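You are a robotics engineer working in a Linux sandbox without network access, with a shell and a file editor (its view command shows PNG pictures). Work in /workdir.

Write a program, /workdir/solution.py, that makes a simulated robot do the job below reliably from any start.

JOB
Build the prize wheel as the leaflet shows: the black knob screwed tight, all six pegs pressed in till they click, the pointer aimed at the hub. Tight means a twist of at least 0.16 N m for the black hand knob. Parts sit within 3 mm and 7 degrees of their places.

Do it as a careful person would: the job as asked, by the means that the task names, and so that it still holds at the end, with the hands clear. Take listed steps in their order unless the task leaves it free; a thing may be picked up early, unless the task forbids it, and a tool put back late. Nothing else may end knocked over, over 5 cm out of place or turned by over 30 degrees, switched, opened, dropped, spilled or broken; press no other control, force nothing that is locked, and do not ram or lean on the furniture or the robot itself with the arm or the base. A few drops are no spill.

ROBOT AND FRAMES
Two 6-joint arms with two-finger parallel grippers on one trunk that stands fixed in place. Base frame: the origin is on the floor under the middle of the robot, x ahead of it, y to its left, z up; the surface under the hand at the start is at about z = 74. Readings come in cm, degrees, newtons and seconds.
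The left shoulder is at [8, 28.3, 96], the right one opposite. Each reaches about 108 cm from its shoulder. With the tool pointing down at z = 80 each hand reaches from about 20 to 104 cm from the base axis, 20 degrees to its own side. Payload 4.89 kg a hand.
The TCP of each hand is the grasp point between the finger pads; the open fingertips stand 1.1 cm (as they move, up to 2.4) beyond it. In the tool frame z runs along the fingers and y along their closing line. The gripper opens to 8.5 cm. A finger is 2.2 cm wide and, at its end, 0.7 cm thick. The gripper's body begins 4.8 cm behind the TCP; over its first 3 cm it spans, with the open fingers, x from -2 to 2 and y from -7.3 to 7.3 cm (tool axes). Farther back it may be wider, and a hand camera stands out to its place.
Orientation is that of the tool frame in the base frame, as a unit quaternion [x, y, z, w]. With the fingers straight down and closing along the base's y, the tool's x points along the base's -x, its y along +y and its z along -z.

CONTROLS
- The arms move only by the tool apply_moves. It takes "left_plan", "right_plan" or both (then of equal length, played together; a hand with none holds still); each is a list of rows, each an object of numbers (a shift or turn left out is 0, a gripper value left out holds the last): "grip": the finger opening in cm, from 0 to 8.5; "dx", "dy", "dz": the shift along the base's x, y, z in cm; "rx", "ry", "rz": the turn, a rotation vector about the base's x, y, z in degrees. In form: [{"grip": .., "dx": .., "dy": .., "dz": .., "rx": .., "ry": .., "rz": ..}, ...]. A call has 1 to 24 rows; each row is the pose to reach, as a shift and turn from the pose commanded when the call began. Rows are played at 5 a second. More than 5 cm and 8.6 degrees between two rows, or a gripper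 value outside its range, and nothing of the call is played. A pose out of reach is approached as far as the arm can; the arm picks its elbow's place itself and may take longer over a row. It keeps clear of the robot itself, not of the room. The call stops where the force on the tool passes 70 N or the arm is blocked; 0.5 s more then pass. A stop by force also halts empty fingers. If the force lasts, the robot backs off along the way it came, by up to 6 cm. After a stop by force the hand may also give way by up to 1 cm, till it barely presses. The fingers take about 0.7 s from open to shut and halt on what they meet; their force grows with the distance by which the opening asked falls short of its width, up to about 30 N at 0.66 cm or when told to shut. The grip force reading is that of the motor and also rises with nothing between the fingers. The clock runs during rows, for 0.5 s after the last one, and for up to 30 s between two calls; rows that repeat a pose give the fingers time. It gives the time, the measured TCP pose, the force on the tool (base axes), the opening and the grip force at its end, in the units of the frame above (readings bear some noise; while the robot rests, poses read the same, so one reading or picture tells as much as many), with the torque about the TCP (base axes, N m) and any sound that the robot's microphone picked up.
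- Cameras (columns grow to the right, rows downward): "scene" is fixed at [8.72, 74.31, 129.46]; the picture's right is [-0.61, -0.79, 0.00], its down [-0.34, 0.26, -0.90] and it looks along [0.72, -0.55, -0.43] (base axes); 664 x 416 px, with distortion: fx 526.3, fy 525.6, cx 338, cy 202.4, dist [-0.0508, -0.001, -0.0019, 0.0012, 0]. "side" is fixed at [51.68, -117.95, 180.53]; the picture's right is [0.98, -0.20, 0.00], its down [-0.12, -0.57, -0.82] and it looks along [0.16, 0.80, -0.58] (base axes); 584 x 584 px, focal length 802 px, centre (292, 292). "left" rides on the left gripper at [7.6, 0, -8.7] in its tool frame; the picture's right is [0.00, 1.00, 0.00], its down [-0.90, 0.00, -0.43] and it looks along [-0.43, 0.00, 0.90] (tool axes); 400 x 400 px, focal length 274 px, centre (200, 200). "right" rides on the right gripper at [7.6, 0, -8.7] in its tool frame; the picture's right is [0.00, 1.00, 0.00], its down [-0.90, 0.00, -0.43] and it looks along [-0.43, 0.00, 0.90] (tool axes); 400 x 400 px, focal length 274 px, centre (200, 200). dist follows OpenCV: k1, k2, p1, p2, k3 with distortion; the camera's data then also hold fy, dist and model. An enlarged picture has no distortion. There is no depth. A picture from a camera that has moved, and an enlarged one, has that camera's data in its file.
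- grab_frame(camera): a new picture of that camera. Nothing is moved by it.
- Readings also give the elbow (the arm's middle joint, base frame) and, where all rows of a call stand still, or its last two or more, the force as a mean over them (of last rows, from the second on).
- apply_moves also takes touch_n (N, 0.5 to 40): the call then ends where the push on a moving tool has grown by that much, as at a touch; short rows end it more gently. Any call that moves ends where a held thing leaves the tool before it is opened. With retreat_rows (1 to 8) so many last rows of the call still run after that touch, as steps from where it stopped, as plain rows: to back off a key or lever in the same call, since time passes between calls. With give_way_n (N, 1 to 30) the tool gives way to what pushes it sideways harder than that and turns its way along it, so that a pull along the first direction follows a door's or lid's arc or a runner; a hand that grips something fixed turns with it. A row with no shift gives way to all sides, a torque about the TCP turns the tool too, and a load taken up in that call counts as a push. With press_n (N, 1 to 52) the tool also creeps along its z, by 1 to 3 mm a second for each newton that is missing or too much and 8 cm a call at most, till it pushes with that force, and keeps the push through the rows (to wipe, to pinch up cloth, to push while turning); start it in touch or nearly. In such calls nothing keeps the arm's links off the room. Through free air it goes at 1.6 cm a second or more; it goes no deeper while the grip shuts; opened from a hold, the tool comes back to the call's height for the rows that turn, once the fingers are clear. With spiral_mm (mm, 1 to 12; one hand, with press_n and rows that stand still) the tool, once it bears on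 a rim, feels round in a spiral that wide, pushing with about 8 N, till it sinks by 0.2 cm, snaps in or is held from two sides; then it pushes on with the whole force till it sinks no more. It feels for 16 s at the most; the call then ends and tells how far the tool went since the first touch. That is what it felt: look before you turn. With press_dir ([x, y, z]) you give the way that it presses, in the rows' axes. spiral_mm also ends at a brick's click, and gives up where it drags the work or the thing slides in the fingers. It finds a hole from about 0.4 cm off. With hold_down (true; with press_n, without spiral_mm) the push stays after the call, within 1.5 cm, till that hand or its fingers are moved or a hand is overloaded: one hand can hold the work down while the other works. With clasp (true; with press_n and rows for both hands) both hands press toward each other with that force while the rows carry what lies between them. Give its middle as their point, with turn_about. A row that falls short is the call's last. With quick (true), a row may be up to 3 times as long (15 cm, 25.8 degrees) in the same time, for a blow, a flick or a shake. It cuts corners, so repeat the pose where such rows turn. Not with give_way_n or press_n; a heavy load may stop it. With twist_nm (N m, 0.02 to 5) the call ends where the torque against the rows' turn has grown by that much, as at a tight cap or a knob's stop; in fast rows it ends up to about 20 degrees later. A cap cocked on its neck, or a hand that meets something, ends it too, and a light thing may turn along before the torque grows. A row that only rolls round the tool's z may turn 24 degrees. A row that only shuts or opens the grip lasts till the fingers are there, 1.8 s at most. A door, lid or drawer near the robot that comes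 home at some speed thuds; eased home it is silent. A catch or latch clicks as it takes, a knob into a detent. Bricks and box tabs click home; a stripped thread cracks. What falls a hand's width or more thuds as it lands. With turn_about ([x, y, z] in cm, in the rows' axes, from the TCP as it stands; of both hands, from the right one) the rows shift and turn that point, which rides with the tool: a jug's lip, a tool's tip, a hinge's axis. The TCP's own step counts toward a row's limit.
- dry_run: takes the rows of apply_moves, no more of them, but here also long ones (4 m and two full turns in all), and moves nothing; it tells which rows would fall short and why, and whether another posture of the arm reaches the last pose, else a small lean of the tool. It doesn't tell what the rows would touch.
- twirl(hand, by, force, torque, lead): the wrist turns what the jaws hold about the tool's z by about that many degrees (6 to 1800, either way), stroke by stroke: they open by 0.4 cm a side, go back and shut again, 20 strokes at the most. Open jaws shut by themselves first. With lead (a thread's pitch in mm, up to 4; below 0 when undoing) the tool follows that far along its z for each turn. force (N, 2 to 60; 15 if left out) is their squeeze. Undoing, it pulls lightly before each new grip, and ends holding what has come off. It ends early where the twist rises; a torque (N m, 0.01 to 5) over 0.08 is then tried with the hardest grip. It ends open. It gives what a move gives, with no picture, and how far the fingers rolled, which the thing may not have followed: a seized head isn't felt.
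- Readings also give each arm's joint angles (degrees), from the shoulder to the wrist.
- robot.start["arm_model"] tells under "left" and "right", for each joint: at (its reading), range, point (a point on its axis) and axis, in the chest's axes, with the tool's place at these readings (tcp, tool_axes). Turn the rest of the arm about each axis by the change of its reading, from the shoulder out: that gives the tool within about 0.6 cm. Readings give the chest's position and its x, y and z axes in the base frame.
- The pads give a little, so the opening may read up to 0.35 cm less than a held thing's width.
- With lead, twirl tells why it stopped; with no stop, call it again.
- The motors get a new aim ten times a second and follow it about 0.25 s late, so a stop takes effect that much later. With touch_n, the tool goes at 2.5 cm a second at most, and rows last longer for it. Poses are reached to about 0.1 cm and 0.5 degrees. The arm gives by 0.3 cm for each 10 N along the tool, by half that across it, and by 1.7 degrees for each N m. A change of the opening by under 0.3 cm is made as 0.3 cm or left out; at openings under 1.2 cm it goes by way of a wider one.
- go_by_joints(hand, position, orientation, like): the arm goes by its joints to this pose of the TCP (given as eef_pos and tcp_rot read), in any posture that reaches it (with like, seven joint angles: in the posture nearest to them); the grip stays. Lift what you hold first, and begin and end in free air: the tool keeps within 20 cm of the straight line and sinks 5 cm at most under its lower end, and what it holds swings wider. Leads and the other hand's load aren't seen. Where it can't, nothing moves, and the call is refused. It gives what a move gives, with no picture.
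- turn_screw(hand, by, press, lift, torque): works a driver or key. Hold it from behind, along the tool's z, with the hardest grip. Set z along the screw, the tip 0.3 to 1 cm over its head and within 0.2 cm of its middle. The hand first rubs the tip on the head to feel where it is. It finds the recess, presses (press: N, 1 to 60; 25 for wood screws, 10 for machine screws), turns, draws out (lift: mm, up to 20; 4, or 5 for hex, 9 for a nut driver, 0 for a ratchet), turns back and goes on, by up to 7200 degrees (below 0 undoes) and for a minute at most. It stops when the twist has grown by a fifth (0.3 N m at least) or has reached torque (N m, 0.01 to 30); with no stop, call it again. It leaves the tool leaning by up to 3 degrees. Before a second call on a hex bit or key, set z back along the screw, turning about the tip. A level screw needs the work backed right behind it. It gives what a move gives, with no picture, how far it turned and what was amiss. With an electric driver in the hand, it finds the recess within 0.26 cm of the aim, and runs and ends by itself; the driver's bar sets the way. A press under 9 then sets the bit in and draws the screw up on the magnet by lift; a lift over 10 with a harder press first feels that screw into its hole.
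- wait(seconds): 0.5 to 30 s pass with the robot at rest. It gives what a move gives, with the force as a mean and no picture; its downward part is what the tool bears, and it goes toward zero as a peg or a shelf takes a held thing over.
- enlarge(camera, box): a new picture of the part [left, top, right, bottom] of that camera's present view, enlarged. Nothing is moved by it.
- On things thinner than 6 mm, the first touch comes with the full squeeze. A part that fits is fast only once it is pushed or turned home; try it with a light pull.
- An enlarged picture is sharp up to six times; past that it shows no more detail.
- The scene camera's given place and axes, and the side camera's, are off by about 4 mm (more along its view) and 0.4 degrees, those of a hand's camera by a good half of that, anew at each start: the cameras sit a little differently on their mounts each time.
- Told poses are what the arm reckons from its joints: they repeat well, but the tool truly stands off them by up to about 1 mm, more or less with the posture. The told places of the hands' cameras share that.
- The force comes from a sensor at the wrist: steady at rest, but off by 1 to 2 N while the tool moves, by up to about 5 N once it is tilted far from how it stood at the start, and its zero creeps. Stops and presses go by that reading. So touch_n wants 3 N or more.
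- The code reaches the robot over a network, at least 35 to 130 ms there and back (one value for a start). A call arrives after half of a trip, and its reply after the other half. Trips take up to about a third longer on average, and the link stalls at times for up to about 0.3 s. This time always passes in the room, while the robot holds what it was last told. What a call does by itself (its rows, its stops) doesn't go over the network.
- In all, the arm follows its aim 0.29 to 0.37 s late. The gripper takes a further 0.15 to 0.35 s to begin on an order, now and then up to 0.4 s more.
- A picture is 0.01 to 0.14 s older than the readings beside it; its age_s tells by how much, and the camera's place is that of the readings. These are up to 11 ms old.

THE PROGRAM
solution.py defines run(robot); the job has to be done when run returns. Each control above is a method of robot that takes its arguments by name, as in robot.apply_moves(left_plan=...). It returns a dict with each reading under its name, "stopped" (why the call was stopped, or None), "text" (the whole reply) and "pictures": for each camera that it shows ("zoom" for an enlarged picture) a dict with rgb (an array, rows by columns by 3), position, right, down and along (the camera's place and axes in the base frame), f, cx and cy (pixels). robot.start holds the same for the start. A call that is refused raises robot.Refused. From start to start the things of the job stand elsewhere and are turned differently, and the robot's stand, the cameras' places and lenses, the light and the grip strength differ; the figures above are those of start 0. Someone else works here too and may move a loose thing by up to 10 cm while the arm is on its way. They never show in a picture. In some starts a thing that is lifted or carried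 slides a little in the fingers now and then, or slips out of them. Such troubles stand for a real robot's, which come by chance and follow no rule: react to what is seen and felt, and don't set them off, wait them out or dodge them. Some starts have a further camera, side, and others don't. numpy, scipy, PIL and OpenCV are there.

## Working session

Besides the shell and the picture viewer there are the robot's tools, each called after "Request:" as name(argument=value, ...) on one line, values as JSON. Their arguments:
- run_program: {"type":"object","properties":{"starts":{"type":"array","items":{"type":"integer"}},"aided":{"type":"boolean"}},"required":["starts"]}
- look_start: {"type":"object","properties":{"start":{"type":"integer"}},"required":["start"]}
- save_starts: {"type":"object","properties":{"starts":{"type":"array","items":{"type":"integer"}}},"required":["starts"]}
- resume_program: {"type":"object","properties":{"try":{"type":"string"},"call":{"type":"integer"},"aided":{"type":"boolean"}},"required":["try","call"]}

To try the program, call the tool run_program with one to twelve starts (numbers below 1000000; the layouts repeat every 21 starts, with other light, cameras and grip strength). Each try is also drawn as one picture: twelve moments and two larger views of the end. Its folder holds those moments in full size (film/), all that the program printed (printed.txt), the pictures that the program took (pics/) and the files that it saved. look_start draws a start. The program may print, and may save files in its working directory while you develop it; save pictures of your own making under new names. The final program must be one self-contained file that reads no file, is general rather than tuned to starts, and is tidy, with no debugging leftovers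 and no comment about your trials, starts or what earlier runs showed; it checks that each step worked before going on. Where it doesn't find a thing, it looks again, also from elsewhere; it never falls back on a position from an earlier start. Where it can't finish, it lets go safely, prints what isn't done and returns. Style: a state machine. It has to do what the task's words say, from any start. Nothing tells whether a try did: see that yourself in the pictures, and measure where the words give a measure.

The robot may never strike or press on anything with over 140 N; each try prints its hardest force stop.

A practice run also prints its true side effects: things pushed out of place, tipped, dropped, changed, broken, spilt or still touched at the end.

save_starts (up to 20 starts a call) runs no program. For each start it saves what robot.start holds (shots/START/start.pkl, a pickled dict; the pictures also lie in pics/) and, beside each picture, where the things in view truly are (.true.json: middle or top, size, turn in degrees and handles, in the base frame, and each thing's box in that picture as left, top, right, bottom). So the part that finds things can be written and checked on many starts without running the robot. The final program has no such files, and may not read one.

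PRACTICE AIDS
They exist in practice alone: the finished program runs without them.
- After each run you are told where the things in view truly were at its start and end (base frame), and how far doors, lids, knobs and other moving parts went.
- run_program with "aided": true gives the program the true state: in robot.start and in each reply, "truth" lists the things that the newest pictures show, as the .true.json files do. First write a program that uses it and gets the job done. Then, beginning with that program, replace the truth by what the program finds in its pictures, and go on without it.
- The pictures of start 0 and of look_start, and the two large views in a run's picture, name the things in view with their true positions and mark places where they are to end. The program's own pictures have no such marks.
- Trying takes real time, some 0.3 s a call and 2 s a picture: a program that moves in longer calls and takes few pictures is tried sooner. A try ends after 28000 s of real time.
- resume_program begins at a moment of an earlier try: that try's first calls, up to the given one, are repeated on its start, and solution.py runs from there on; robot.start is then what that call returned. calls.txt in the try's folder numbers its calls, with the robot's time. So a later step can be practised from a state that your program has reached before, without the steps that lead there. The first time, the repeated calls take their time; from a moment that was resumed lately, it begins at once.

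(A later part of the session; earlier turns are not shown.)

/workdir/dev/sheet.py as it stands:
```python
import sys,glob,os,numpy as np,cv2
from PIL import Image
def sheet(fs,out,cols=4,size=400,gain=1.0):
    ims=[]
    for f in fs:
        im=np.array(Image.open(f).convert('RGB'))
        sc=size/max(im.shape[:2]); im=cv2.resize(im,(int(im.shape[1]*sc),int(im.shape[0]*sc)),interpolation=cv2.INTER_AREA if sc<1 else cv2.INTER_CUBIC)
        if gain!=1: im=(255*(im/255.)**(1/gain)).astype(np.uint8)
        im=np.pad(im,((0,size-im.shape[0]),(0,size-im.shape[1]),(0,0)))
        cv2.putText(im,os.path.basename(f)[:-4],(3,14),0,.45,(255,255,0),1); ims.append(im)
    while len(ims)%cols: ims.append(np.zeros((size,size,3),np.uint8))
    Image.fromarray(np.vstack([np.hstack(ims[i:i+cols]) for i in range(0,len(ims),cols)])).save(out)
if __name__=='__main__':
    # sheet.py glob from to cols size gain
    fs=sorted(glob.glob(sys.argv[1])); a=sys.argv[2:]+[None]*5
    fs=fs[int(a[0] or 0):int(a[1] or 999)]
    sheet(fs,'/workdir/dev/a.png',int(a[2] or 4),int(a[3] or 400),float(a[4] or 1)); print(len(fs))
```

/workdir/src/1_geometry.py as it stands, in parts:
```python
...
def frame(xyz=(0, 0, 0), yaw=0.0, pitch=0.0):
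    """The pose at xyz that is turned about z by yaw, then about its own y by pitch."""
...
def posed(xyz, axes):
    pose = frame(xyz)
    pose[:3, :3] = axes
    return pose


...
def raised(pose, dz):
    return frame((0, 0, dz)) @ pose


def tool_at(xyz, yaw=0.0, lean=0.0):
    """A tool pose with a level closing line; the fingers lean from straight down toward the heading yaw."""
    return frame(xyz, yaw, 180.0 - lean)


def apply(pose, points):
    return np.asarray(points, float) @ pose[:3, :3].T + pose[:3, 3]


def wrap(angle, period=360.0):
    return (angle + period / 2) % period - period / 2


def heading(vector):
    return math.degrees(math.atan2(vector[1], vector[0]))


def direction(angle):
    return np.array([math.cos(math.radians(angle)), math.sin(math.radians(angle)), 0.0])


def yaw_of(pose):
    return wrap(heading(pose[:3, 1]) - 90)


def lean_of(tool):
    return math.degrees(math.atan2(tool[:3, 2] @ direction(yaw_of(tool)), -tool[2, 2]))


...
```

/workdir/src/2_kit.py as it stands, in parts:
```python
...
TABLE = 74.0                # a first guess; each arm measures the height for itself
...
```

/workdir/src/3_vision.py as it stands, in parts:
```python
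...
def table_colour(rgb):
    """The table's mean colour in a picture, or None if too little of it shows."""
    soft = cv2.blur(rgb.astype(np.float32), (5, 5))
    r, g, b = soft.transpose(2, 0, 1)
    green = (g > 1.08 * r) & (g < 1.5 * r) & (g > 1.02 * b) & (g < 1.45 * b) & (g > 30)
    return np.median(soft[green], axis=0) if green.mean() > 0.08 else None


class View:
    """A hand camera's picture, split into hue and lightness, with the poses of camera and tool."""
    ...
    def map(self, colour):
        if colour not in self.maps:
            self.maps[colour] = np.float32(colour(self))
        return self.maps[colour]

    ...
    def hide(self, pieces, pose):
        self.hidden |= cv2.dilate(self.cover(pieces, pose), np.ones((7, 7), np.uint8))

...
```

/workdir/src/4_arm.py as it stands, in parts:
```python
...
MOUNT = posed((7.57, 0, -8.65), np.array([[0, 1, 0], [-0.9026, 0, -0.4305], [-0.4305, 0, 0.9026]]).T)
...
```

View /workdir/start0/pics/000_side.png

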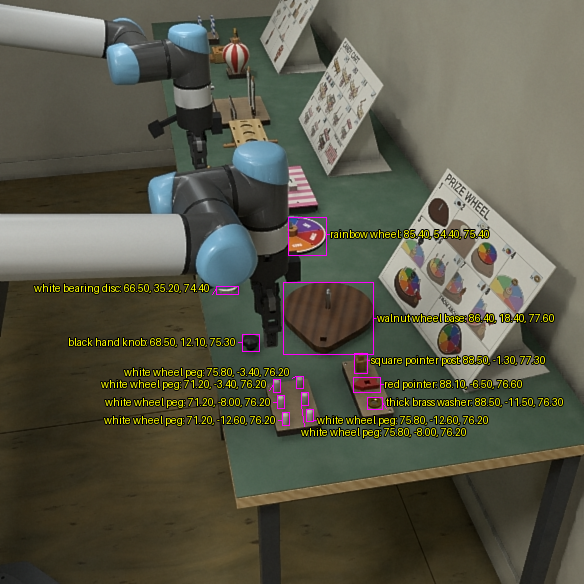

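View /workdir/start0/pics/000_scene.png

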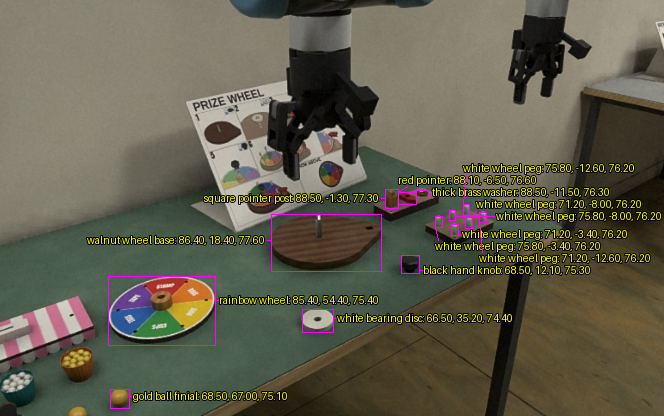

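```bash
cd /workdir; python3 dev/reach.py; grep -E "==|knob|rainbow|disc|base|washer" dev/all.txt | awk '{print}' | cut -c1-120 | sed -e 's/ \[17.6.*\] \(-*[0-9.]*\) \[.*/ \1/' | head -130 | awk '/==/{printf "\n%s %s %s %s %s %s",$2,$3,$4,$5,$6,""} !/==/{match($0,/\[[^]]*\]/); printf " %s%s",substr($2,1,4),substr($0,RSTART,RLENGTH)}'; cat dev/t4.py
```

```text
upper 42.50221702648842 fore 39.202215479879406 lateral -13.403892 d5 9.997934999999996 d6 14.2 24.209999999999997
   axle    socket  washer  post    pointer farpeg  nearpeg knob    disc    wheel
 0  84/102  84/ 93  98/ 88  93/ 92  95/ 89  89/ 76  79/ 76  69/ 83  61/ 98  80/125 [87.  20.2] -108.0
 1  81/ 94  85/ 87 101/ 86  96/ 90  99/ 88  92/ 74  82/ 73  67/ 71  63/ 99  85/116 [82.1 13.4] -93.0
 2  86/101  76/ 91  98/ 88  93/ 92  95/ 90  89/ 76  79/ 76  68/ 85  68/104  82/120 [88.4 15.9] -176.0
 3  89/ 94  94/ 89 107/ 84 101/ 86 104/ 85  99/ 71  89/ 69  74/ 77  68/ 82  72/102 [87.1  6. ] -92.0
 4  83/ 94  86/ 86 100/ 80  94/ 83  97/ 81  91/ 68  82/ 67  71/ 73  55/ 93  72/108 [83.  11.6] -100.0
 5  88/ 94  92/ 87 104/ 85  98/ 88 101/ 86  95/ 72  86/ 71  73/ 78  61/ 96  82/114 [86.8  6.3] -98.0
 6  81/ 90  89/ 88 104/ 79  97/ 82 100/ 80  95/ 66  85/ 65  79/ 66  67/ 76  70/104 [80.3  9.3] -70.0
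 7  85/ 86  90/ 80 107/ 84 101/ 86 104/ 85  99/ 71  89/ 69  76/ 69  69/105  86/112 [80.7  0.9] -96.0
 8  85/106  90/101 104/ 91  98/ 97 100/ 95  93/ 80  84/ 80  88/ 90  70/ 89  79/120 [89.2 23.2] -80.0
 9  89/ 96  93/ 90 104/ 85  98/ 88 101/ 86  95/ 72  86/ 71  75/ 76  65/ 99  83/113 [88.4  7.7] -95.0
10  81/ 94  90/104  98/ 88  93/ 92  95/ 90  89/ 76  79/ 76  68/ 75  63/105  78/112 [81.6 13.6] 14.0
11  87/106  89/ 99 103/ 93  98/ 97 100/ 94  93/ 80  84/ 80  73/ 78  68/ 94  86/127 [90.5 22.6] -95.0
12  83/102  88/ 96  98/ 88  93/ 92  95/ 89  89/ 76  79/ 76  72/ 83  67/ 88  80/122 [86.1 20.9] -83.0
13  84/103  87/ 96 105/ 91 100/ 95 103/ 93  96/ 79  86/ 78  86/ 84  66/ 90  82/121 [87.6 20.9] -93.0
14  86/ 91  96/102 105/ 85  98/ 88 102/ 87  95/ 72  86/ 71  67/ 79  81/101  81/116 [84.   5.3] 6.0
15  83/ 90  88/ 84 104/ 85  98/ 88 101/ 87  95/ 72  86/ 71  68/ 79  59/ 99  76/105 [81.5  7.8] -94.0
16  86/103  89/ 96  98/ 88  93/ 92  95/ 89  89/ 76  79/ 76  71/ 92  62/ 94  83/120 [88.9 19.5] -94.0
17  89/100  96/ 97 108/ 90 102/ 93 105/ 91  99/ 77  89/ 76  79/ 73  68/ 91  83/115 [89.6 12. ] -73.0
18  83/ 96  94/105  98/ 88  93/ 92  95/ 89  89/ 76  79/ 76  69/ 77  65/ 97  82/117 [84.1 14.1] -5.0
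19  84/ 94  89/ 87 100/ 80  94/ 83  97/ 82  91/ 68  82/ 67  71/ 76  66/ 84  73/110 [83.7 10.1] -92.0

0 ['scene', 'right', 'left', 'side']  hand[68.5, 12.1, 75.3] whee[85.4, 54.4, 75.4] bras[88.5, -11.5, 76.3] whee[86.4, 18.4, 77.6] bear[66.5, 35.2, 74.4]
1 ['scene', 'right', 'left', 'side']  hand[60.9, 3.1, 75.3] whee[90.7, 37.7, 75.4] bras[88.5, -16.5, 76.3] whee[82.0, 11.5, 77.6] bear[68.7, 34.3, 74.4]
2 ['scene', 'right', 'left', 'side']  hand[68.3, 15.3, 75.3] whee[88.1, 45.7, 75.4] bras[88.5, -11.5, 76.3] whee[86.5, 15.8, 77.6] bear[73.4, 36.7, 74.4]
3 ['scene', 'right', 'left', 'side']  hand[68.9, 2.1, 75.3] whee[77.4, 30.9, 75.4] bras[88.5, -25.9, 76.3] whee[87.0, 4.1, 77.6] bear[67.1, 12.7, 74.4]
4 ['scene', 'right', 'left', 'side']  hand[64.2, 1.5, 75.3] whee[77.6, 39.0, 75.4] bras[83.5, -21.5, 76.3] whee[82.7, 9.7, 77.6] bear[60.6, 33.4, 74.4]
5 ['scene', 'right', 'left', 'side']  hand[68.3, 4.4, 75.3] whee[87.5, 37.0, 75.4] bras[88.5, -21.5, 76.3] whee[86.5, 4.4, 77.6] bear[66.7, 32.5, 74.4]
6 ['scene', 'right', 'left', 'side']  hand[64.6, -11.5, 75.3] whee[75.9, 35.2, 75.4] bras[83.7, -26.6, 76.3] whee[80.9, 7.5, 77.6] bear[63.1, 7.8, 74.4]
7 ['scene', 'right', 'left', 'side']  hand[65.0, -5.4, 75.3] whee[91.2, 30.7, 75.4] bras[88.5, -26.5, 76.3] whee[80.5, -1.0, 77.6] bear[74.6, 37.6, 74.4]
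8 ['scene', 'right', 'left', 'side']  hand[84.2, 2.4, 75.3] whee[84.5, 49.1, 75.4] bras[93.1, -14.3, 76.3] whee[89.5, 21.3, 77.6] bear[71.4, 18.0, 74.4]
9 ['scene', 'right', 'left', 'side']  hand[68.6, 1.2, 75.3] whee[88.8, 34.8, 75.4] bras[88.5, -21.5, 76.3] whee[88.2, 5.8, 77.6] bear[70.6, 33.2, 74.4]
10 ['scene', 'right', 'left', 'side']  hand[63.7, 5.8, 75.3] whee[84.0, 38.9, 75.4] bras[88.5, -11.5, 76.3] whee[83.4, 14.1, 77.6] bear[68.9, 42.3, 74.4]
11 ['scene', 'right', 'left', 'side']  hand[69.0, 4.4, 75.3] whee[91.0, 51.9, 75.4] bras[93.5, -11.5, 76.3] whee[90.3, 20.7, 77.6] bear[71.7, 25.0, 74.4]
12 ['scene', 'right', 'left', 'side']  hand[70.9, 10.3, 75.3] whee[85.6, 51.1, 75.4] bras[88.5, -11.5, 76.3] whee[86.3, 19.0, 77.6] bear[69.2, 18.9, 74.4]
13 ['scene', 'right', 'left', 'side']  hand[79.8, -1.2, 75.3] whee[87.8, 47.2, 75.4] bras[93.5, -16.5, 76.3] whee[87.5, 19.0, 77.6] bear[69.1, 22.5, 74.4]
14 ['scene', 'right', 'left', 'side']  hand[65.1, 11.1, 75.3] whee[87.4, 40.6, 75.4] bras[89.1, -22.6, 76.3] whee[85.9, 5.5, 77.6] bear[84.3, 22.5, 74.4]
15 ['scene', 'right', 'left', 'side']  hand[65.7, 9.2, 75.3] whee[81.2, 31.9, 75.4] bras[88.5, -21.5, 76.3] whee[81.4, 5.9, 77.6] bear[65.0, 37.0, 74.4]
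16 ['scene', 'right', 'left', 'side']  hand[73.8, 20.9, 75.3] whee[88.9, 45.4, 75.4] bras[87.9, -11.2, 76.3] whee[88.8, 17.6, 77.6] bear[67.1, 29.2, 74.4]
17 ['scene', 'right', 'left', 'side']  hand[69.2, -6.0, 75.3] whee[88.5, 38.4, 75.4] bras[93.5, -21.5, 76.3] whee[90.2, 10.2, 77.6] bear[71.2, 22.1, 74.4]
18 ['scene', 'right', 'left', 'side']  hand[65.6, 7.1, 75.3] whee[87.8, 41.1, 75.4] bras[88.5, -11.5, 76.3] whee[86.0, 13.9, 77.6] bear[70.1, 30.7, 74.4]
19 ['scene', 'right', 'left', 'side']  hand[66.1, 5.1, 75.3] whee[79.4, 40.1, 75.4] bras[83.5, -21.5, 76.3] whee[83.6, 8.2, 77.6] bear[66.3, 15.8, 74.4]import sys; sys.path.insert(0,'dev')
from vis import *
import pickle
np.set_printoptions(precision=3,suppress=True,linewidth=200)
log=pickle.load(open('runs/005_start4/log.pkl','rb')); s=pickle.load(open('shots/4/start.pkl','rb'))
def tab(h):
    im=s['pictures'][h]['rgb'].astype(float); g=(im[...,1]>im[...,0]*1.1)&(im[...,1]>35); g[300:]=0; return np.median(im[g],0)
al=np.array([-.4305,0,.9026]); MOUNT=frame([7.57,0,-8.65],turn=np.c_[[0,1,0],np.cross(al,[0,1,0]),al])
for tag,shape,like,z0 in (('disc',[lathe((2.6,0),(2.6,.8))],white,74),('washer',[lathe((1.4,0),(1.4,.5))],brass,76.1)):
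  for mode in ('cam','tcp','tcp+camrot','cmd','mix'):
    V=[]
    for e in log:
        if e['tag']!=tag: continue
        v=View(e['pic'],tab(e['hand']))
        cr=(v.eye@inv(MOUNT))
        if mode=='cam': v.tool=cr
        if mode=='tcp': v.tool=frame(e['pos'],turn=Rotation.from_quat(e['quat']).as_matrix())
        if mode=='tcp+camrot': v.tool=frame(e['pos'],turn=cr[:3,:3])
        if mode=='cmd': v.tool=frame(e['cmd'],turn=Rotation.from_quat(e['cmdq']).as_matrix())
        if mode=='mix': v.tool=frame((e['pos']+cr[:3,3])/2,turn=cr[:3,:3])
        V.append(v); p=e['truth']
    pl=lambda x,v: inv(v.tool@frame(x[3:6])@MOUNT@frame(turn=turned(x[6:9])))@frame(x[:3])
    x,q,G=fit(shape,like,V,pl,np.r_[p[:2],z0,np.zeros(6)],np.r_[5,5,5,[.5]*3,[.5]*3],reaches=(40,25,12,8,5))
    per=np.array([fit(shape,like,[v],lambda y,v:pl(np.r_[y,x[2:]],v),x[:2],np.r_[5,5],reaches=(8,4))[0]-x[:2] for v in V])
    print(tag,mode,x,np.mean(q),'scatter',per.std(0), 'first8',per[1:8].std(0))
    if mode=='cam':
        for sel in ([1,3,6],[1,2,5],[3,4,6],[5,6,7,2]):
            print('   ',sel,fit(shape,like,[V[i] for i in sel],pl,np.r_[p[:2],z0,np.zeros(6)],np.r_[5,5,.05,[.3]*3,[.3]*3],reaches=(40,25,12,8,5))[0])
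```

```bash
cd /workdir; cat > dev/t7.py <<'E'
import pickle
exec(''.join(open('/workdir/src/'+f).read() for f in ('1_geometry.py','2_kit.py','3_vision.py','4_arm.py')))
np.set_printoptions(precision=3,suppress=True,linewidth=200)
for i in range(0,20,3):
    s=pickle.load(open(f'shots/{i}/start.pkl','rb'))
    for h in ('left','right'):
        p=s['pictures'][h]; eye=posed(p['position'],np.c_[p['right'],p['down'],p['along']])
        t=posed(s[h+'_eef_pos'],Rotation.from_quat(s[h+'_tcp_rot']).as_matrix())
        m=inv(t)@eye
        print(i,h,m[:3,3],Rotation.from_matrix((inv(MOUNT)@m)[:3,:3]).as_rotvec(degrees=True),p['f'],p['cx'],p['cy'],p['rgb'].shape,table_colour(p['rgb']), p['right'], [k for k in p if k not in('rgb','position','right','down','along','f','cx','cy')])
print(s.keys()); print(s['arm_model']['left']['range'], s['arm_model']['left']['point'])
E
python3 dev/t7.py; cat runs/006_start7/printed.txt | cut -c1-420 | tail -42
```

```text
0 left [ 7.49 -0.06 -8.64] [ 0.056 -0.062 -0.086] 274.3 200.0 200.0 (400, 400, 3) [70.24 86.24 69.64] [-0.001  1.    -0.002] ['age_s']
0 right [ 7.59  0.01 -8.63] [-0.008 -0.017 -0.034] 274.3 200.0 200.0 (400, 400, 3) [74.84 92.2  75.68] [-0.     1.    -0.001] ['age_s']
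3 left [ 7.55 -0.07 -8.67] [-0.005 -0.099 -0.041] 274.3 200.0 200.0 (400, 400, 3) [59.88 75.04 64.56] [ 0.     1.    -0.002] ['age_s']
3 right [ 7.55  0.02 -8.65] [-0.031 -0.056 -0.085] 274.3 200.0 200.0 (400, 400, 3) [66.08 84.12 69.6 ] [-0.001  1.    -0.002] ['age_s']
6 left [ 7.49  0.   -8.63] [ 0.1    0.016 -0.006] 274.3 200.0 200.0 (400, 400, 3) [ 85.52 108.96  98.28] [-0.  1.  0.] ['age_s']
6 right [ 7.577  0.045 -8.665] [ 0.083  0.003 -0.035] 274.3 200.0 200.0 (400, 400, 3) [77.8  99.2  85.16] [-0.003  1.    -0.   ] ['age_s']
9 left [ 7.51  -0.075 -8.63 ] [ 0.115 -0.006  0.046] 274.3 200.0 200.0 (400, 400, 3) [72.04 87.36 74.64] [-0.001  1.     0.   ] ['age_s']
9 right [ 7.58  0.04 -8.65] [0.095 0.026 0.006] 274.3 200.0 200.0 (400, 400, 3) [80.96 96.   78.12] [-0.     1.     0.001] ['age_s']
12 left [ 7.54 -0.08 -8.64] [ 0.038 -0.036  0.003] 274.3 200.0 200.0 (400, 400, 3) [69.44 85.92 73.04] [ 0.     1.    -0.001] ['age_s']
12 right [ 7.57  0.03 -8.63] [ 0.026 -0.002  0.011] 274.3 200.0 200.0 (400, 400, 3) [60.16 75.48 61.52] [0. 1. 0.] ['age_s']
15 left [ 7.627  0.055 -8.635] [ 0.039 -0.008  0.004] 274.3 200.0 200.0 (400, 400, 3) [101.64 128.16 107.28] [ 0.002  1.    -0.   ] ['age_s']
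15 right [ 7.553 -0.015 -8.665] [0.127 0.03  0.004] 274.3 200.0 200.0 (400, 400, 3) [75.44 94.28 78.68] [-0.     1.    -0.004] ['age_s']
18 left [ 7.53  0.09 -8.63] [-0.069  0.001 -0.069] 274.3 200.0 200.0 (400, 400, 3) [75.2  99.56 87.32] [-0.001  1.    -0.001] ['age_s']
18 right [ 7.573 -0.023 -8.645] [-0.057  0.015 -0.091] 274.3 200.0 200.0 (400, 400, 3) [63.16 83.88 72.4 ] [-0.002  1.     0.002] ['age_s']
dict_keys(['stopped', 'text', 'time_s', 'left_eef_pos', 'left_tcp_rot', 'left_wrist_force', 'left_torque', 'left_opening', 'left_finger_force', 'left_joint angles', 'left_elbow', 'right_eef_pos', 'right_tcp_rot', 'right_wrist_force', 'right_torque', 'right_opening', 'right_finger_force', 'right_joint angles', 'right_elbow', 'chest position', 'chest axes', 'pictures', 'arm_model'])
[[-170.0, 170.0], [-95.0, 112.0], [0.0, 0.0], [2.0, 164.0], [-66.0, 273.0], [-170.0, 170.0], [-175.0, 175.0]] [[6.0, 42.0, 0.0], [7.13, 28.25, 0.0], [7.13, 28.25, 0.0], [12.06, 41.79, 42.07], [48.99, 44.82, 29.28], [50.03, 32.16, 29.28], [60.0, 32.97, 19.29]]
 t 2.9 pos [61.97, -12.02, 85.99] rot [0.0, 1.0, 0.0, 0.002] F [0.0, -0.2, -0.2] T [0.02, -0.01, 0.0] open 1.97 0.0 stop  []
gripped t 29.5 pos [74.66, 37.58, 76.2] rot [-0.001, 1.0, 0.002, 0.001] F [-0.1, 0.3, 0.3] T [-0.05, 0.0, 0.01] open 5.19 37.9 stop  []
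lifted t 31.8 pos [74.6, 37.58, 85.92] rot [-0.001, 1.0, 0.001, -0.002] F [0.4, -0.5, -0.1] T [0.05, 0.05, 0.01] open 5.19 37.2 stop  []
down (seat 78.16) t 41.1 pos [80.72, 0.87, 81.13] rot [-0.001, 1.0, 0.001, 0.0] F [0.3, -0.2, -0.2] T [0.01, 0.0, 0.0] open 5.19 37.5 stop stopped in row 14 (left hand): the force on the tool changed by as much as was asked; the commanded pose now l []
spiral t 58.8 pos [80.09, 1.58, 78.04] rot [0.007, 1.0, 0.0, -0.001] F [-6.2, -5.7, 8.7] T [0.02, 0.01, 0.04] open 5.19 37.4 stop  ['the left tool went since the first touch: [-0.64, 0.7, -0.13]']
down again t 59.7 pos [80.11, 1.59, 78.04] rot [0.007, 1.0, 0.0, -0.001] F [-7.3, -7.0, 9.0] T [0.05, -0.02, 0.05] open 5.19 37.9 stop  []
   truth [('eel base', [79.7, -0.4, 77.6], -98.0, 0), ('ing disc', [80.0, 1.6, 76.4], -180.0, 0)]
gripped t 71.9 pos [91.15, 30.73, 77.5] rot [0.003, 1.0, -0.001, -0.001] F [-0.6, 0.1, 0.3] T [-0.14, -0.1, -0.02] open 3.31 37.3 stop  []
lifted t 74.0 pos [91.17, 30.65, 85.97] rot [0.003, 1.0, -0.001, -0.001] F [0.0, 0.4, -2.0] T [-0.08, -0.02, -0.01] open 3.31 37.3 stop  []
down (seat 80.31) t 81.2 pos [80.74, 0.86, 84.66] rot [0.003, 1.0, -0.001, -0.001] F [-0.1, 0.1, 0.0] T [-0.01, -0.03, 0.01] open 3.31 37.2 stop stopped in row 5 (left hand): the force on the tool changed by as much as was asked; the commanded pose now li []
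spiral t 98.5 pos [80.83, 0.92, 84.62] rot [0.0, 1.0, 0.0, -0.002] F [-2.6, -1.1, 6.2] T [-0.03, 0.04, 0.0] open 3.28 35.4 stop  ['the left tool went since the first touch: [0.07, 0.07, -0.04]']
down again t 99.6 pos [80.86, 0.92, 84.6] rot [0.0, 1.0, 0.001, -0.002] F [0.6, -0.2, 0.3] T [0.01, -0.04, -0.01] open 3.28 35.8 stop stopped in row 3 (left hand): the force on the tool changed by as much as was asked; the commanded pose now li []
   truth [('eel base', [79.7, -0.3, 77.6], -98.0, 0), ('ow wheel', [89.1, -3.7, 77.3], -138.0, 13)]
gripped t 114.9 pos [88.53, -26.49, 78.5] rot [-0.001, 1.0, -0.003, -0.001] F [0.0, -0.2, -0.1] T [0.02, 0.02, 0.03] open 2.81 37.6 stop  []
lifted t 117.0 pos [88.45, -26.49, 85.99] rot [-0.001, 1.0, -0.003, -0.001] F [-0.6, -0.5, 0.3] T [0.05, -0.05, 0.02] open 2.81 38.0 stop  []
down (seat 82.00) t 124.0 pos [80.74, 0.89, 83.55] rot [0.0, 1.0, -0.001, -0.001] F [-1.1, 0.5, 1.4] T [-0.11, -0.11, 0.01] open 2.81 37.3 stop stopped in row 5 (right hand): the force on the tool changed by as much as was asked; the commanded pose now l []
spiral t 135.8 pos [80.03, 1.5, 79.18] rot [-0.001, 1.0, 0.001, -0.002] F [0.3, -0.6, 0.8] T [-0.08, -0.09, 0.01] open 2.81 38.7 stop stopped in row 2 (right hand): it sank and bears again, or is held from two sides; the commanded pose is now t ['the right tool went since the first touch: [-0.7, 0.62, -4.37]']
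down again t 138.8 pos [80.05, 1.5, 81.77] rot [-0.001, 1.0, 0.002, -0.002] F [0.1, -0.1, 0.1] T [-0.01, 0.02, -0.01] open 2.81 37.4 stop  []
   truth [('eel base', [79.8, -0.4, 77.6], -98.0, 0), ('s washer', [80.1, 1.5, 77.0], -94.0, 0)]
gripped t 155.0 pos [65.03, -5.38, 77.54] rot [0.138, 0.99, 0.001, -0.001] F [-0.8, -0.7, 0.5] T [0.11, -0.1, 0.01] open 3.51 37.9 stop  []
lifted t 157.1 pos [65.01, -5.38, 86.01] rot [0.138, 0.99, 0.002, -0.001] F [0.0, -0.8, -0.7] T [0.1, -0.01, -0.02] open 3.51 37.5 stop  []
   truth [('and knob', [65.0, -5.4, 83.8], -46.0, 0)]
knob on t 162.7 pos [80.7, 0.88, 84.68] rot [0.138, 0.99, 0.002, -0.001] F [0.7, -0.4, 0.3] T [0.04, 0.11, 0.02] open 3.51 37.8 stop stopped in row 8 (left hand): the force on the tool changed by as much as was asked; the commanded pose now li []
   truth [('and knob', [80.7, 0.9, 82.5], -46.0, 0)]
twirl t 185.7 pos [80.65, 0.86, 84.39] rot [-0.123, 0.992, -0.002, 0.001] F [-0.6, 0.0, -0.2] T [-0.03, -0.07, 0.0] open 0.0 29.5 stop the grip shut on nothing ['fingers rolled: 150.0', 'strokes: 2', 'stopped: the grip shut on nothing']
   truth [('eel base', [79.8, -0.4, 77.6], -98.0, 0), ('ow wheel', [89.4, -3.8, 77.3], -138.0, 12), ('s washer', [80.1, 1.5, 77.0], -94.0, 0), ('and knob', [85.8, -2.7, 79.4], -88.0, 102)]
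twirl t 188.1 pos [80.65, 0.86, 84.39] rot [-0.123, 0.992, -0.002, 0.001] F [-0.4, 0.0, -0.2] T [-0.03, -0.05, 0.0] open 0.0 29.8 stop the jaws are shut, and hold nothing ['fingers rolled: 0.0', 'strokes: 0', 'stopped: the jaws are shut, and hold nothing']
   truth [('eel base', [79.8, -0.4, 77.6], -98.0, 0), ('ow wheel', [89.4, -3.8, 77.3], -138.0, 12), ('s washer', [80.1, 1.5, 77.0], -94.0, 0), ('and knob', [85.8, -2.7, 79.4], -88.0, 102)]
twirl t 190.5 pos [80.65, 0.86, 84.39] rot [-0.123, 0.992, -0.002, 0.001] F [-0.5, -0.1, -0.2] T [-0.01, -0.07, 0.0] open 0.0 29.5 stop the jaws are shut, and hold nothing ['fingers rolled: 0.0', 'strokes: 0', 'stopped: the jaws are shut, and hold nothing']
   truth [('eel base', [79.8, -0.4, 77.6], -98.0, 0), ('ow wheel', [89.4, -3.8, 77.3], -138.0, 12), ('s washer', [80.1, 1.5, 77.0], -94.0, 0), ('and knob', [85.8, -2.7, 79.4], -88.0, 102)]
```

```bash
cd /workdir; python3 dev/sheet.py 'runs/006_start7/pics/*.png' 0 20 5 320 1.3
```

```text
20
```

View /workdir/dev/a.png

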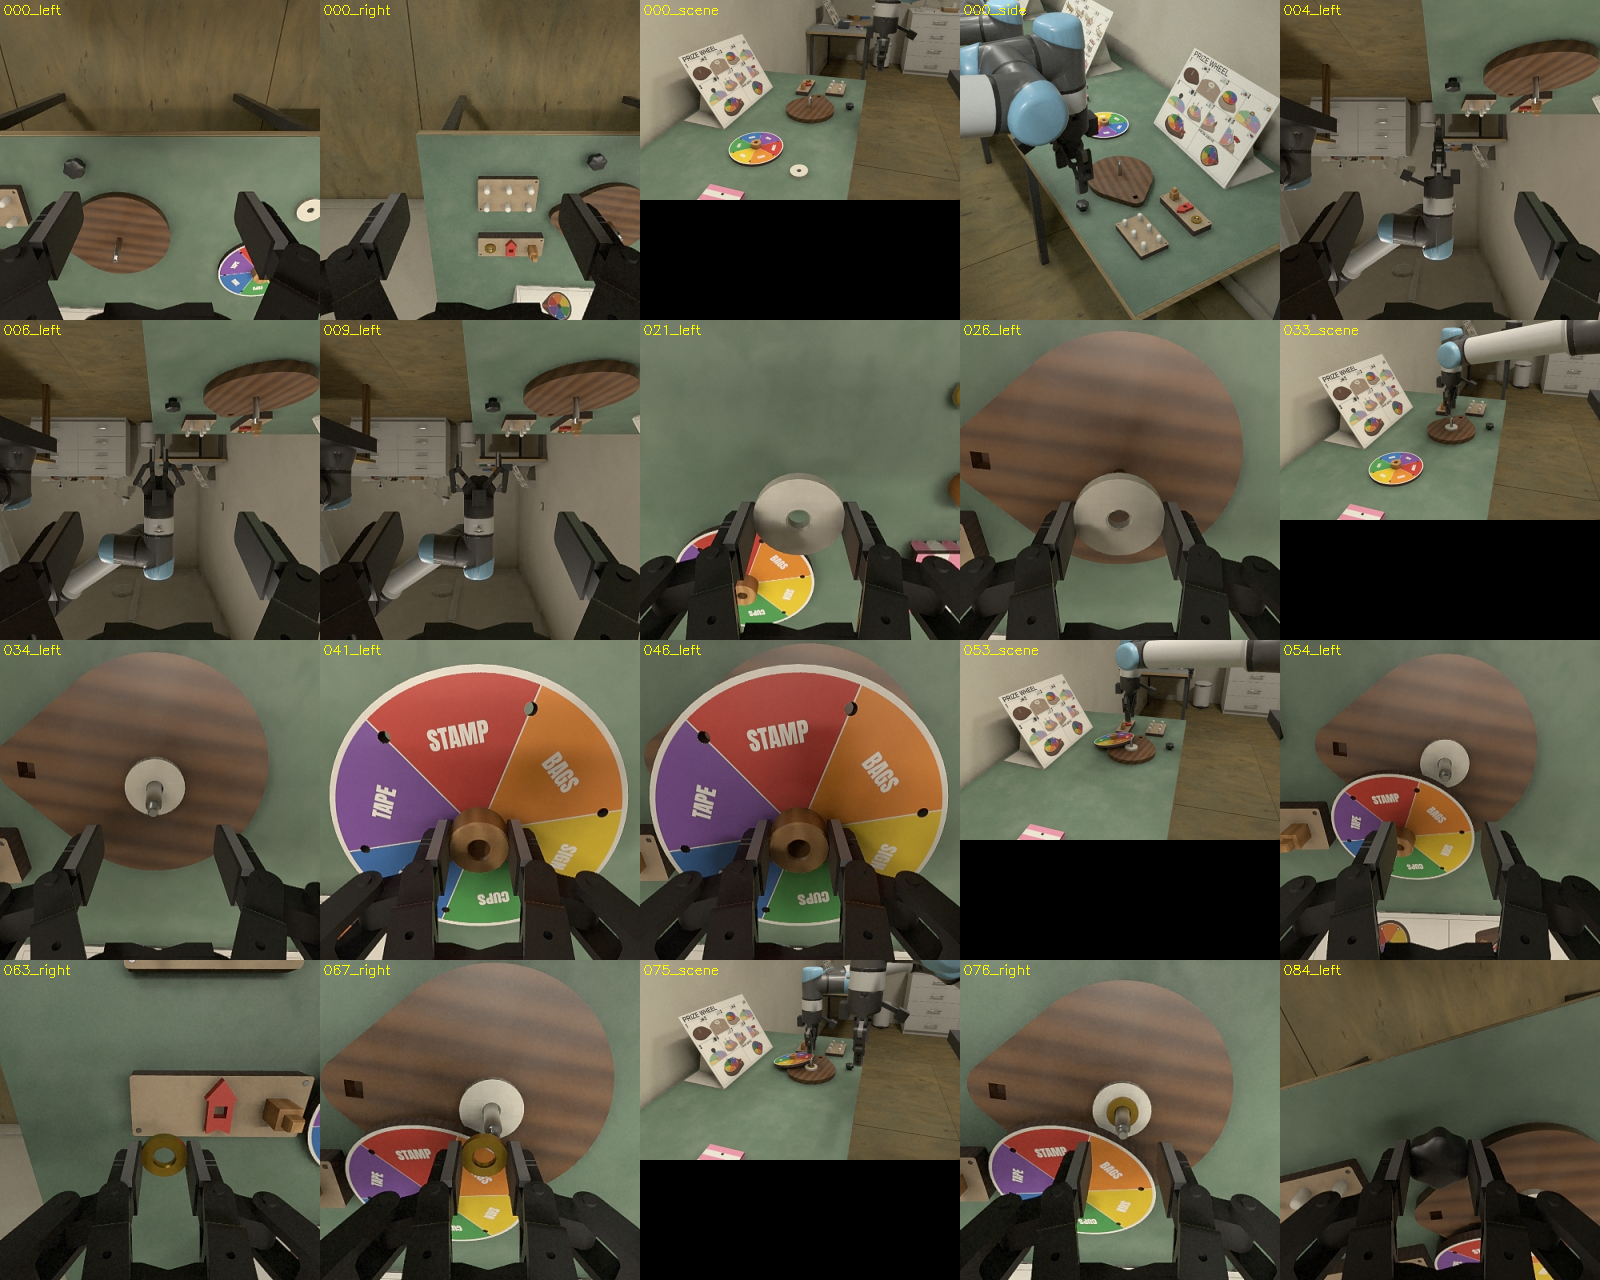

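```bash
cd /workdir; cat > src/4_arm.py <<'E'
# ---------------------------------------------------------------------------- the arms

WIDE = 8.5
MOUNT = posed((7.57, 0, -8.65), np.array([[0, 1, 0], [-0.9026, 0, -0.4305], [-0.4305, 0, 0.9026]]).T)
ARM_LENGTH, WRIST_OFFSET, WRIST_LINK, WRIST_TO_TCP = 81.7, 13.4, 10.0, 24.2
CRUISE = 10.4               # the lowest point of hand and load travels this far over the table
DOWN = [0.0, 0.0, -1.0]


class Setback(Exception):
    """A step went wrong, and the job has to look again before it goes on."""


def tip_length(opening):
    """How far the fingertips stand beyond the TCP."""
    return float(np.interp(opening, (0, 1.3, 2.5, 4.0, 5.5, 7.0, 8.5), (2.36, 2.39, 2.35, 2.2, 1.96, 1.58, 1.06)))


def box(*layers):
    """The corners of a body in the tool frame, from layers of (least x, most x, least y, most y, z)."""
    return np.array([(x, y, z) for x0, x1, y0, y1, z in layers for x in (x0, x1) for y in (y0, y1)], float)


def hand_pieces(opening):
    """The fingers, their links and the palm, as convex pieces in the tool frame."""
    tip, half = tip_length(opening), opening / 2
    finger = [box((-0.85, 0.85, half, half + 0.7, tip), (-1.1, 1.1, half, half + 0.7, tip - 0.4),
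                  (-1.1, 1.1, half, half + 0.7, tip - 3.8)),
              box((-0.8, 0.8, half + 0.7, half + 1.0, tip - 0.65), (-0.8, 0.8, half + 0.7, half + 1.45, tip - 1.1),
                  (-1.3, 1.3, half + 0.5, half + 1.45, tip - 3.6)),
              box((-1.6, 1.6, half + 0.1, half + 2.6, tip - 3.6), (-2, 2, 0.7 + 0.3 * half, 6.4 + 0.22 * half, -6.5))]
    return finger + [piece * (1, -1, 1) for piece in finger] + [box((-2, 2, -3, 3, -4.8), (-2, 2, -3, 3, -6.5))]


@functools.lru_cache(None)
def hand_points(opening):
    """Points along all edges of the hand, with its camera and what stands out behind, in the tool frame."""
    rear = [box((6.3, 9.8, -1.5, 1.5, -8.0), (6.3, 9.8, -1.5, 1.5, -11.2)),
            box((-5.3, 6.3, -1.5, 1.5, -8.0), (-5.3, 6.3, -3.8, 3.8, -11.7))]
    pairs = np.array([pair for piece in hand_pieces(opening) + rear for pair in itertools.combinations(piece, 2)])
    share = np.linspace(0, 1, 7)[:, None, None]
    points = (pairs[:, 0] * (1 - share) + pairs[:, 1] * share).reshape(-1, 3)
    return points[np.unique(np.round(points / 0.45), axis=0, return_index=True)[1]]


class Arm:
    """One arm with its gripper and camera. The closing line is always kept level."""

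    def __init__(self, robot, name):
        self.robot, self.name, self.reading = robot, name, robot.start
        self.side = 1 if name == 'left' else -1
        self.shoulder = np.array([6.0, 42.0 * self.side, 96.0])
        self.colour = table_colour(robot.start['pictures'][name]['rgb'])
        self.mount, self.table, self.calibrated = MOUNT, TABLE, False
        self.load, self.hold = None, None       # the kind of part in the fingers and its pose in the tool frame

    @property
    def pose(self):
        return posed(self.reading[f'{self.name}_eef_pos'], Rotation.from_quat(self.reading[f'{self.name}_tcp_rot']).as_matrix())

    @property
    def opening(self):
        return self.reading[f'{self.name}_opening']

    @property
    def force(self):
        return np.array(self.reading[f'{self.name}_wrist_force'])

    def outward(self, point):
        """The heading of the arm's plane with the wrist over a point."""
        way = point[:2] - self.shoulder[:2]
        return heading(way) + self.side * math.degrees(math.asin(WRIST_OFFSET / max(norm(way), 20)))

    def posture(self, tool):
        """For a tool pose: how much farther the arm could stretch, the wrist's roll and the wrist's first joint."""
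        wrist = tool[:3, 3] - WRIST_TO_TCP * tool[:3, 2]
        plane = self.outward(wrist)
        link = np.cross(tool[:3, 2], direction(plane + 90))
        link /= norm(link)
        joint = wrist - WRIST_LINK * link
        spare = ARM_LENGTH - math.hypot((joint - self.shoulder) @ direction(plane), joint[2] - self.shoulder[2])
        return spare, heading((-tool[:3, 0] @ link, tool[:3, 1] @ link)), joint

    def within_reach(self, tool):
        """The pose drawn toward the shoulder as far as it has to be."""
        while self.posture(tool)[0] < 0.6:
            tool = frame(-0.3 * direction(heading(tool[:2, 3] - self.shoulder[:2]))) @ tool
        return tool

    def lowest(self, tool):
        """The height over the table of the lowest point of hand and load."""
        points = hand_points(0.0)
        if self.load:
            points = np.vstack([points, apply(self.hold, self.load.points)])
        return apply(tool, points)[:, 2].min() - self.table

    def aloft(self, tool):
        return self.within_reach(raised(tool, max(CRUISE - self.lowest(tool), 0)))

    def vantage(self, point, distance, turn=0.0, lean=0.0):
        """A pose at a safe height with a point that far ahead of the fingers, leaning out as needed."""
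        def aimed(angle):
            tool = tool_at(point, self.outward(point) + turn, angle) @ frame((0, 0, -distance))
            return raised(tool, max(CRUISE - self.lowest(tool), 0))
        while lean < 25 and self.posture(aimed(lean))[0] < 1:
            lean += 5
        return self.within_reach(aimed(lean))

    def call(self, control, **arguments):
        """Gives an order. Returns why it was stopped, or None."""
        self.reading = getattr(self.robot, control)(**arguments)
        return self.reading['stopped']

    def play(self, rows, **options):
        return self.call('apply_moves', **{f'{self.name}_plan': rows}, **options)

    def move(self, *poses, step=3.5, grip=None, **options):
        """Goes in straight legs through the poses, step cm a row. Returns why it was stopped, or None."""
        def place(tool):
            middle = self.outward(tool[:3, 3])
            return np.r_[tool[:3, 3], middle + wrap(yaw_of(tool) - middle), lean_of(tool)]
        path = []
        for a, b in itertools.pairwise(map(place, (self.pose, *poses))):
            rows = math.ceil(max(norm((b - a)[:3]) / step, norm((b - a)[3:]) / 7.5) - 0.02)
            path += [a + (b - a) * i / rows for i in range(1, rows + 1)]
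        path = [tool_at(p[:3], *p[3:]) for p in path] + [poses[-1]]
        for first in range(0, len(path), 20):
            now = self.pose
            rows = [row(tool[:3, 3] - now[:3, 3], tool[:3, :3] @ now[:3, :3].T, grip) for tool in path[first:first + 20]]
            if self.play(rows, **options):
                break
        return self.reading['stopped']

    def go(self, *poses, **options):
        """A move through free air."""
        if self.move(*poses, **options):
            raise Setback(f'the {self.name} arm was stopped on its way')

    def travel(self, goal, grip=None):
        """Goes up, across and down to a pose."""
        self.go(self.aloft(self.pose), self.aloft(goal), goal, step=2.5 if self.load else 4.0, grip=grip)

    def settle(self, goal):
        """Takes out what is left of a move's error."""
        for _ in range(2):
            if norm(self.pose[:3, 3] - goal[:3, 3]) > 0.02:
                self.go(goal, step=1.0)

    def press(self, force, rows=5, **options):
        """Pushes straight down on the spot."""
        return self.play([row()] * rows, press_n=force, press_dir=DOWN, **options)

    def set_grip(self, opening):
        self.play([row(grip=opening)])

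    def look(self, point=None, size=None):
        """The camera's whole view, or the part that many cm wide round a point, enlarged."""
        if point is None:
            picture, = self.robot.grab_frame(camera=self.name)['pictures'].values()
        else:
            whole = self.robot.start['pictures'][self.name]
            side = whole['rgb'].shape[0]
            x, y, depth = apply(inv(self.pose @ self.mount), point)
            half = int(np.clip(whole['f'] * size / max(depth, 1) / 2, side / 12 + 1, side / 2 - 1))
            u, v = (int(np.clip(side / 2 + whole['f'] * a / max(depth, 1), half, side - half)) for a in (x, y))
            picture = self.robot.enlarge(camera=self.name, box=[u - half, v - half, u + half, v + half])['pictures']['zoom']
        if self.colour is None:
            self.colour = table_colour(picture['rgb'])
        axes = Rotation.from_matrix(np.c_[picture['right'], picture['down'], picture['along']] @ MOUNT[:3, :3].T)
        view = View(picture, self.colour, posed(self.pose[:3, 3], axes.as_matrix()), self.mount)
        view.hide(hand_pieces(self.opening), view.tool)
        return view

    def look_past(self, point=None, size=None):
        """A view in which the part in the fingers counts as hidden too."""
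        view = self.look(point, size)
        if self.load:
            view.hide(self.load.solid, view.tool @ self.hold)
        return view


def row(shift=(0, 0, 0), turn=np.eye(3), grip=None):
    values = (*shift, *Rotation.from_matrix(turn).as_rotvec(degrees=True))
    entries = dict(zip(('dx', 'dy', 'dz', 'rx', 'ry', 'rz'), map(float, values)))
    return entries if grip is None else {**entries, 'grip': float(grip)}


E
python3 --version
cat > dev/t8.py <<'E'
import functools
exec(''.join(open('/workdir/src/'+f).read() for f in ('1_geometry.py','2_kit.py','3_vision.py','4_arm.py')))
print(hand_points(1.3).shape)
E
python3 dev/t8.py
```

```text
Python 3.13.15
(977, 3)
```

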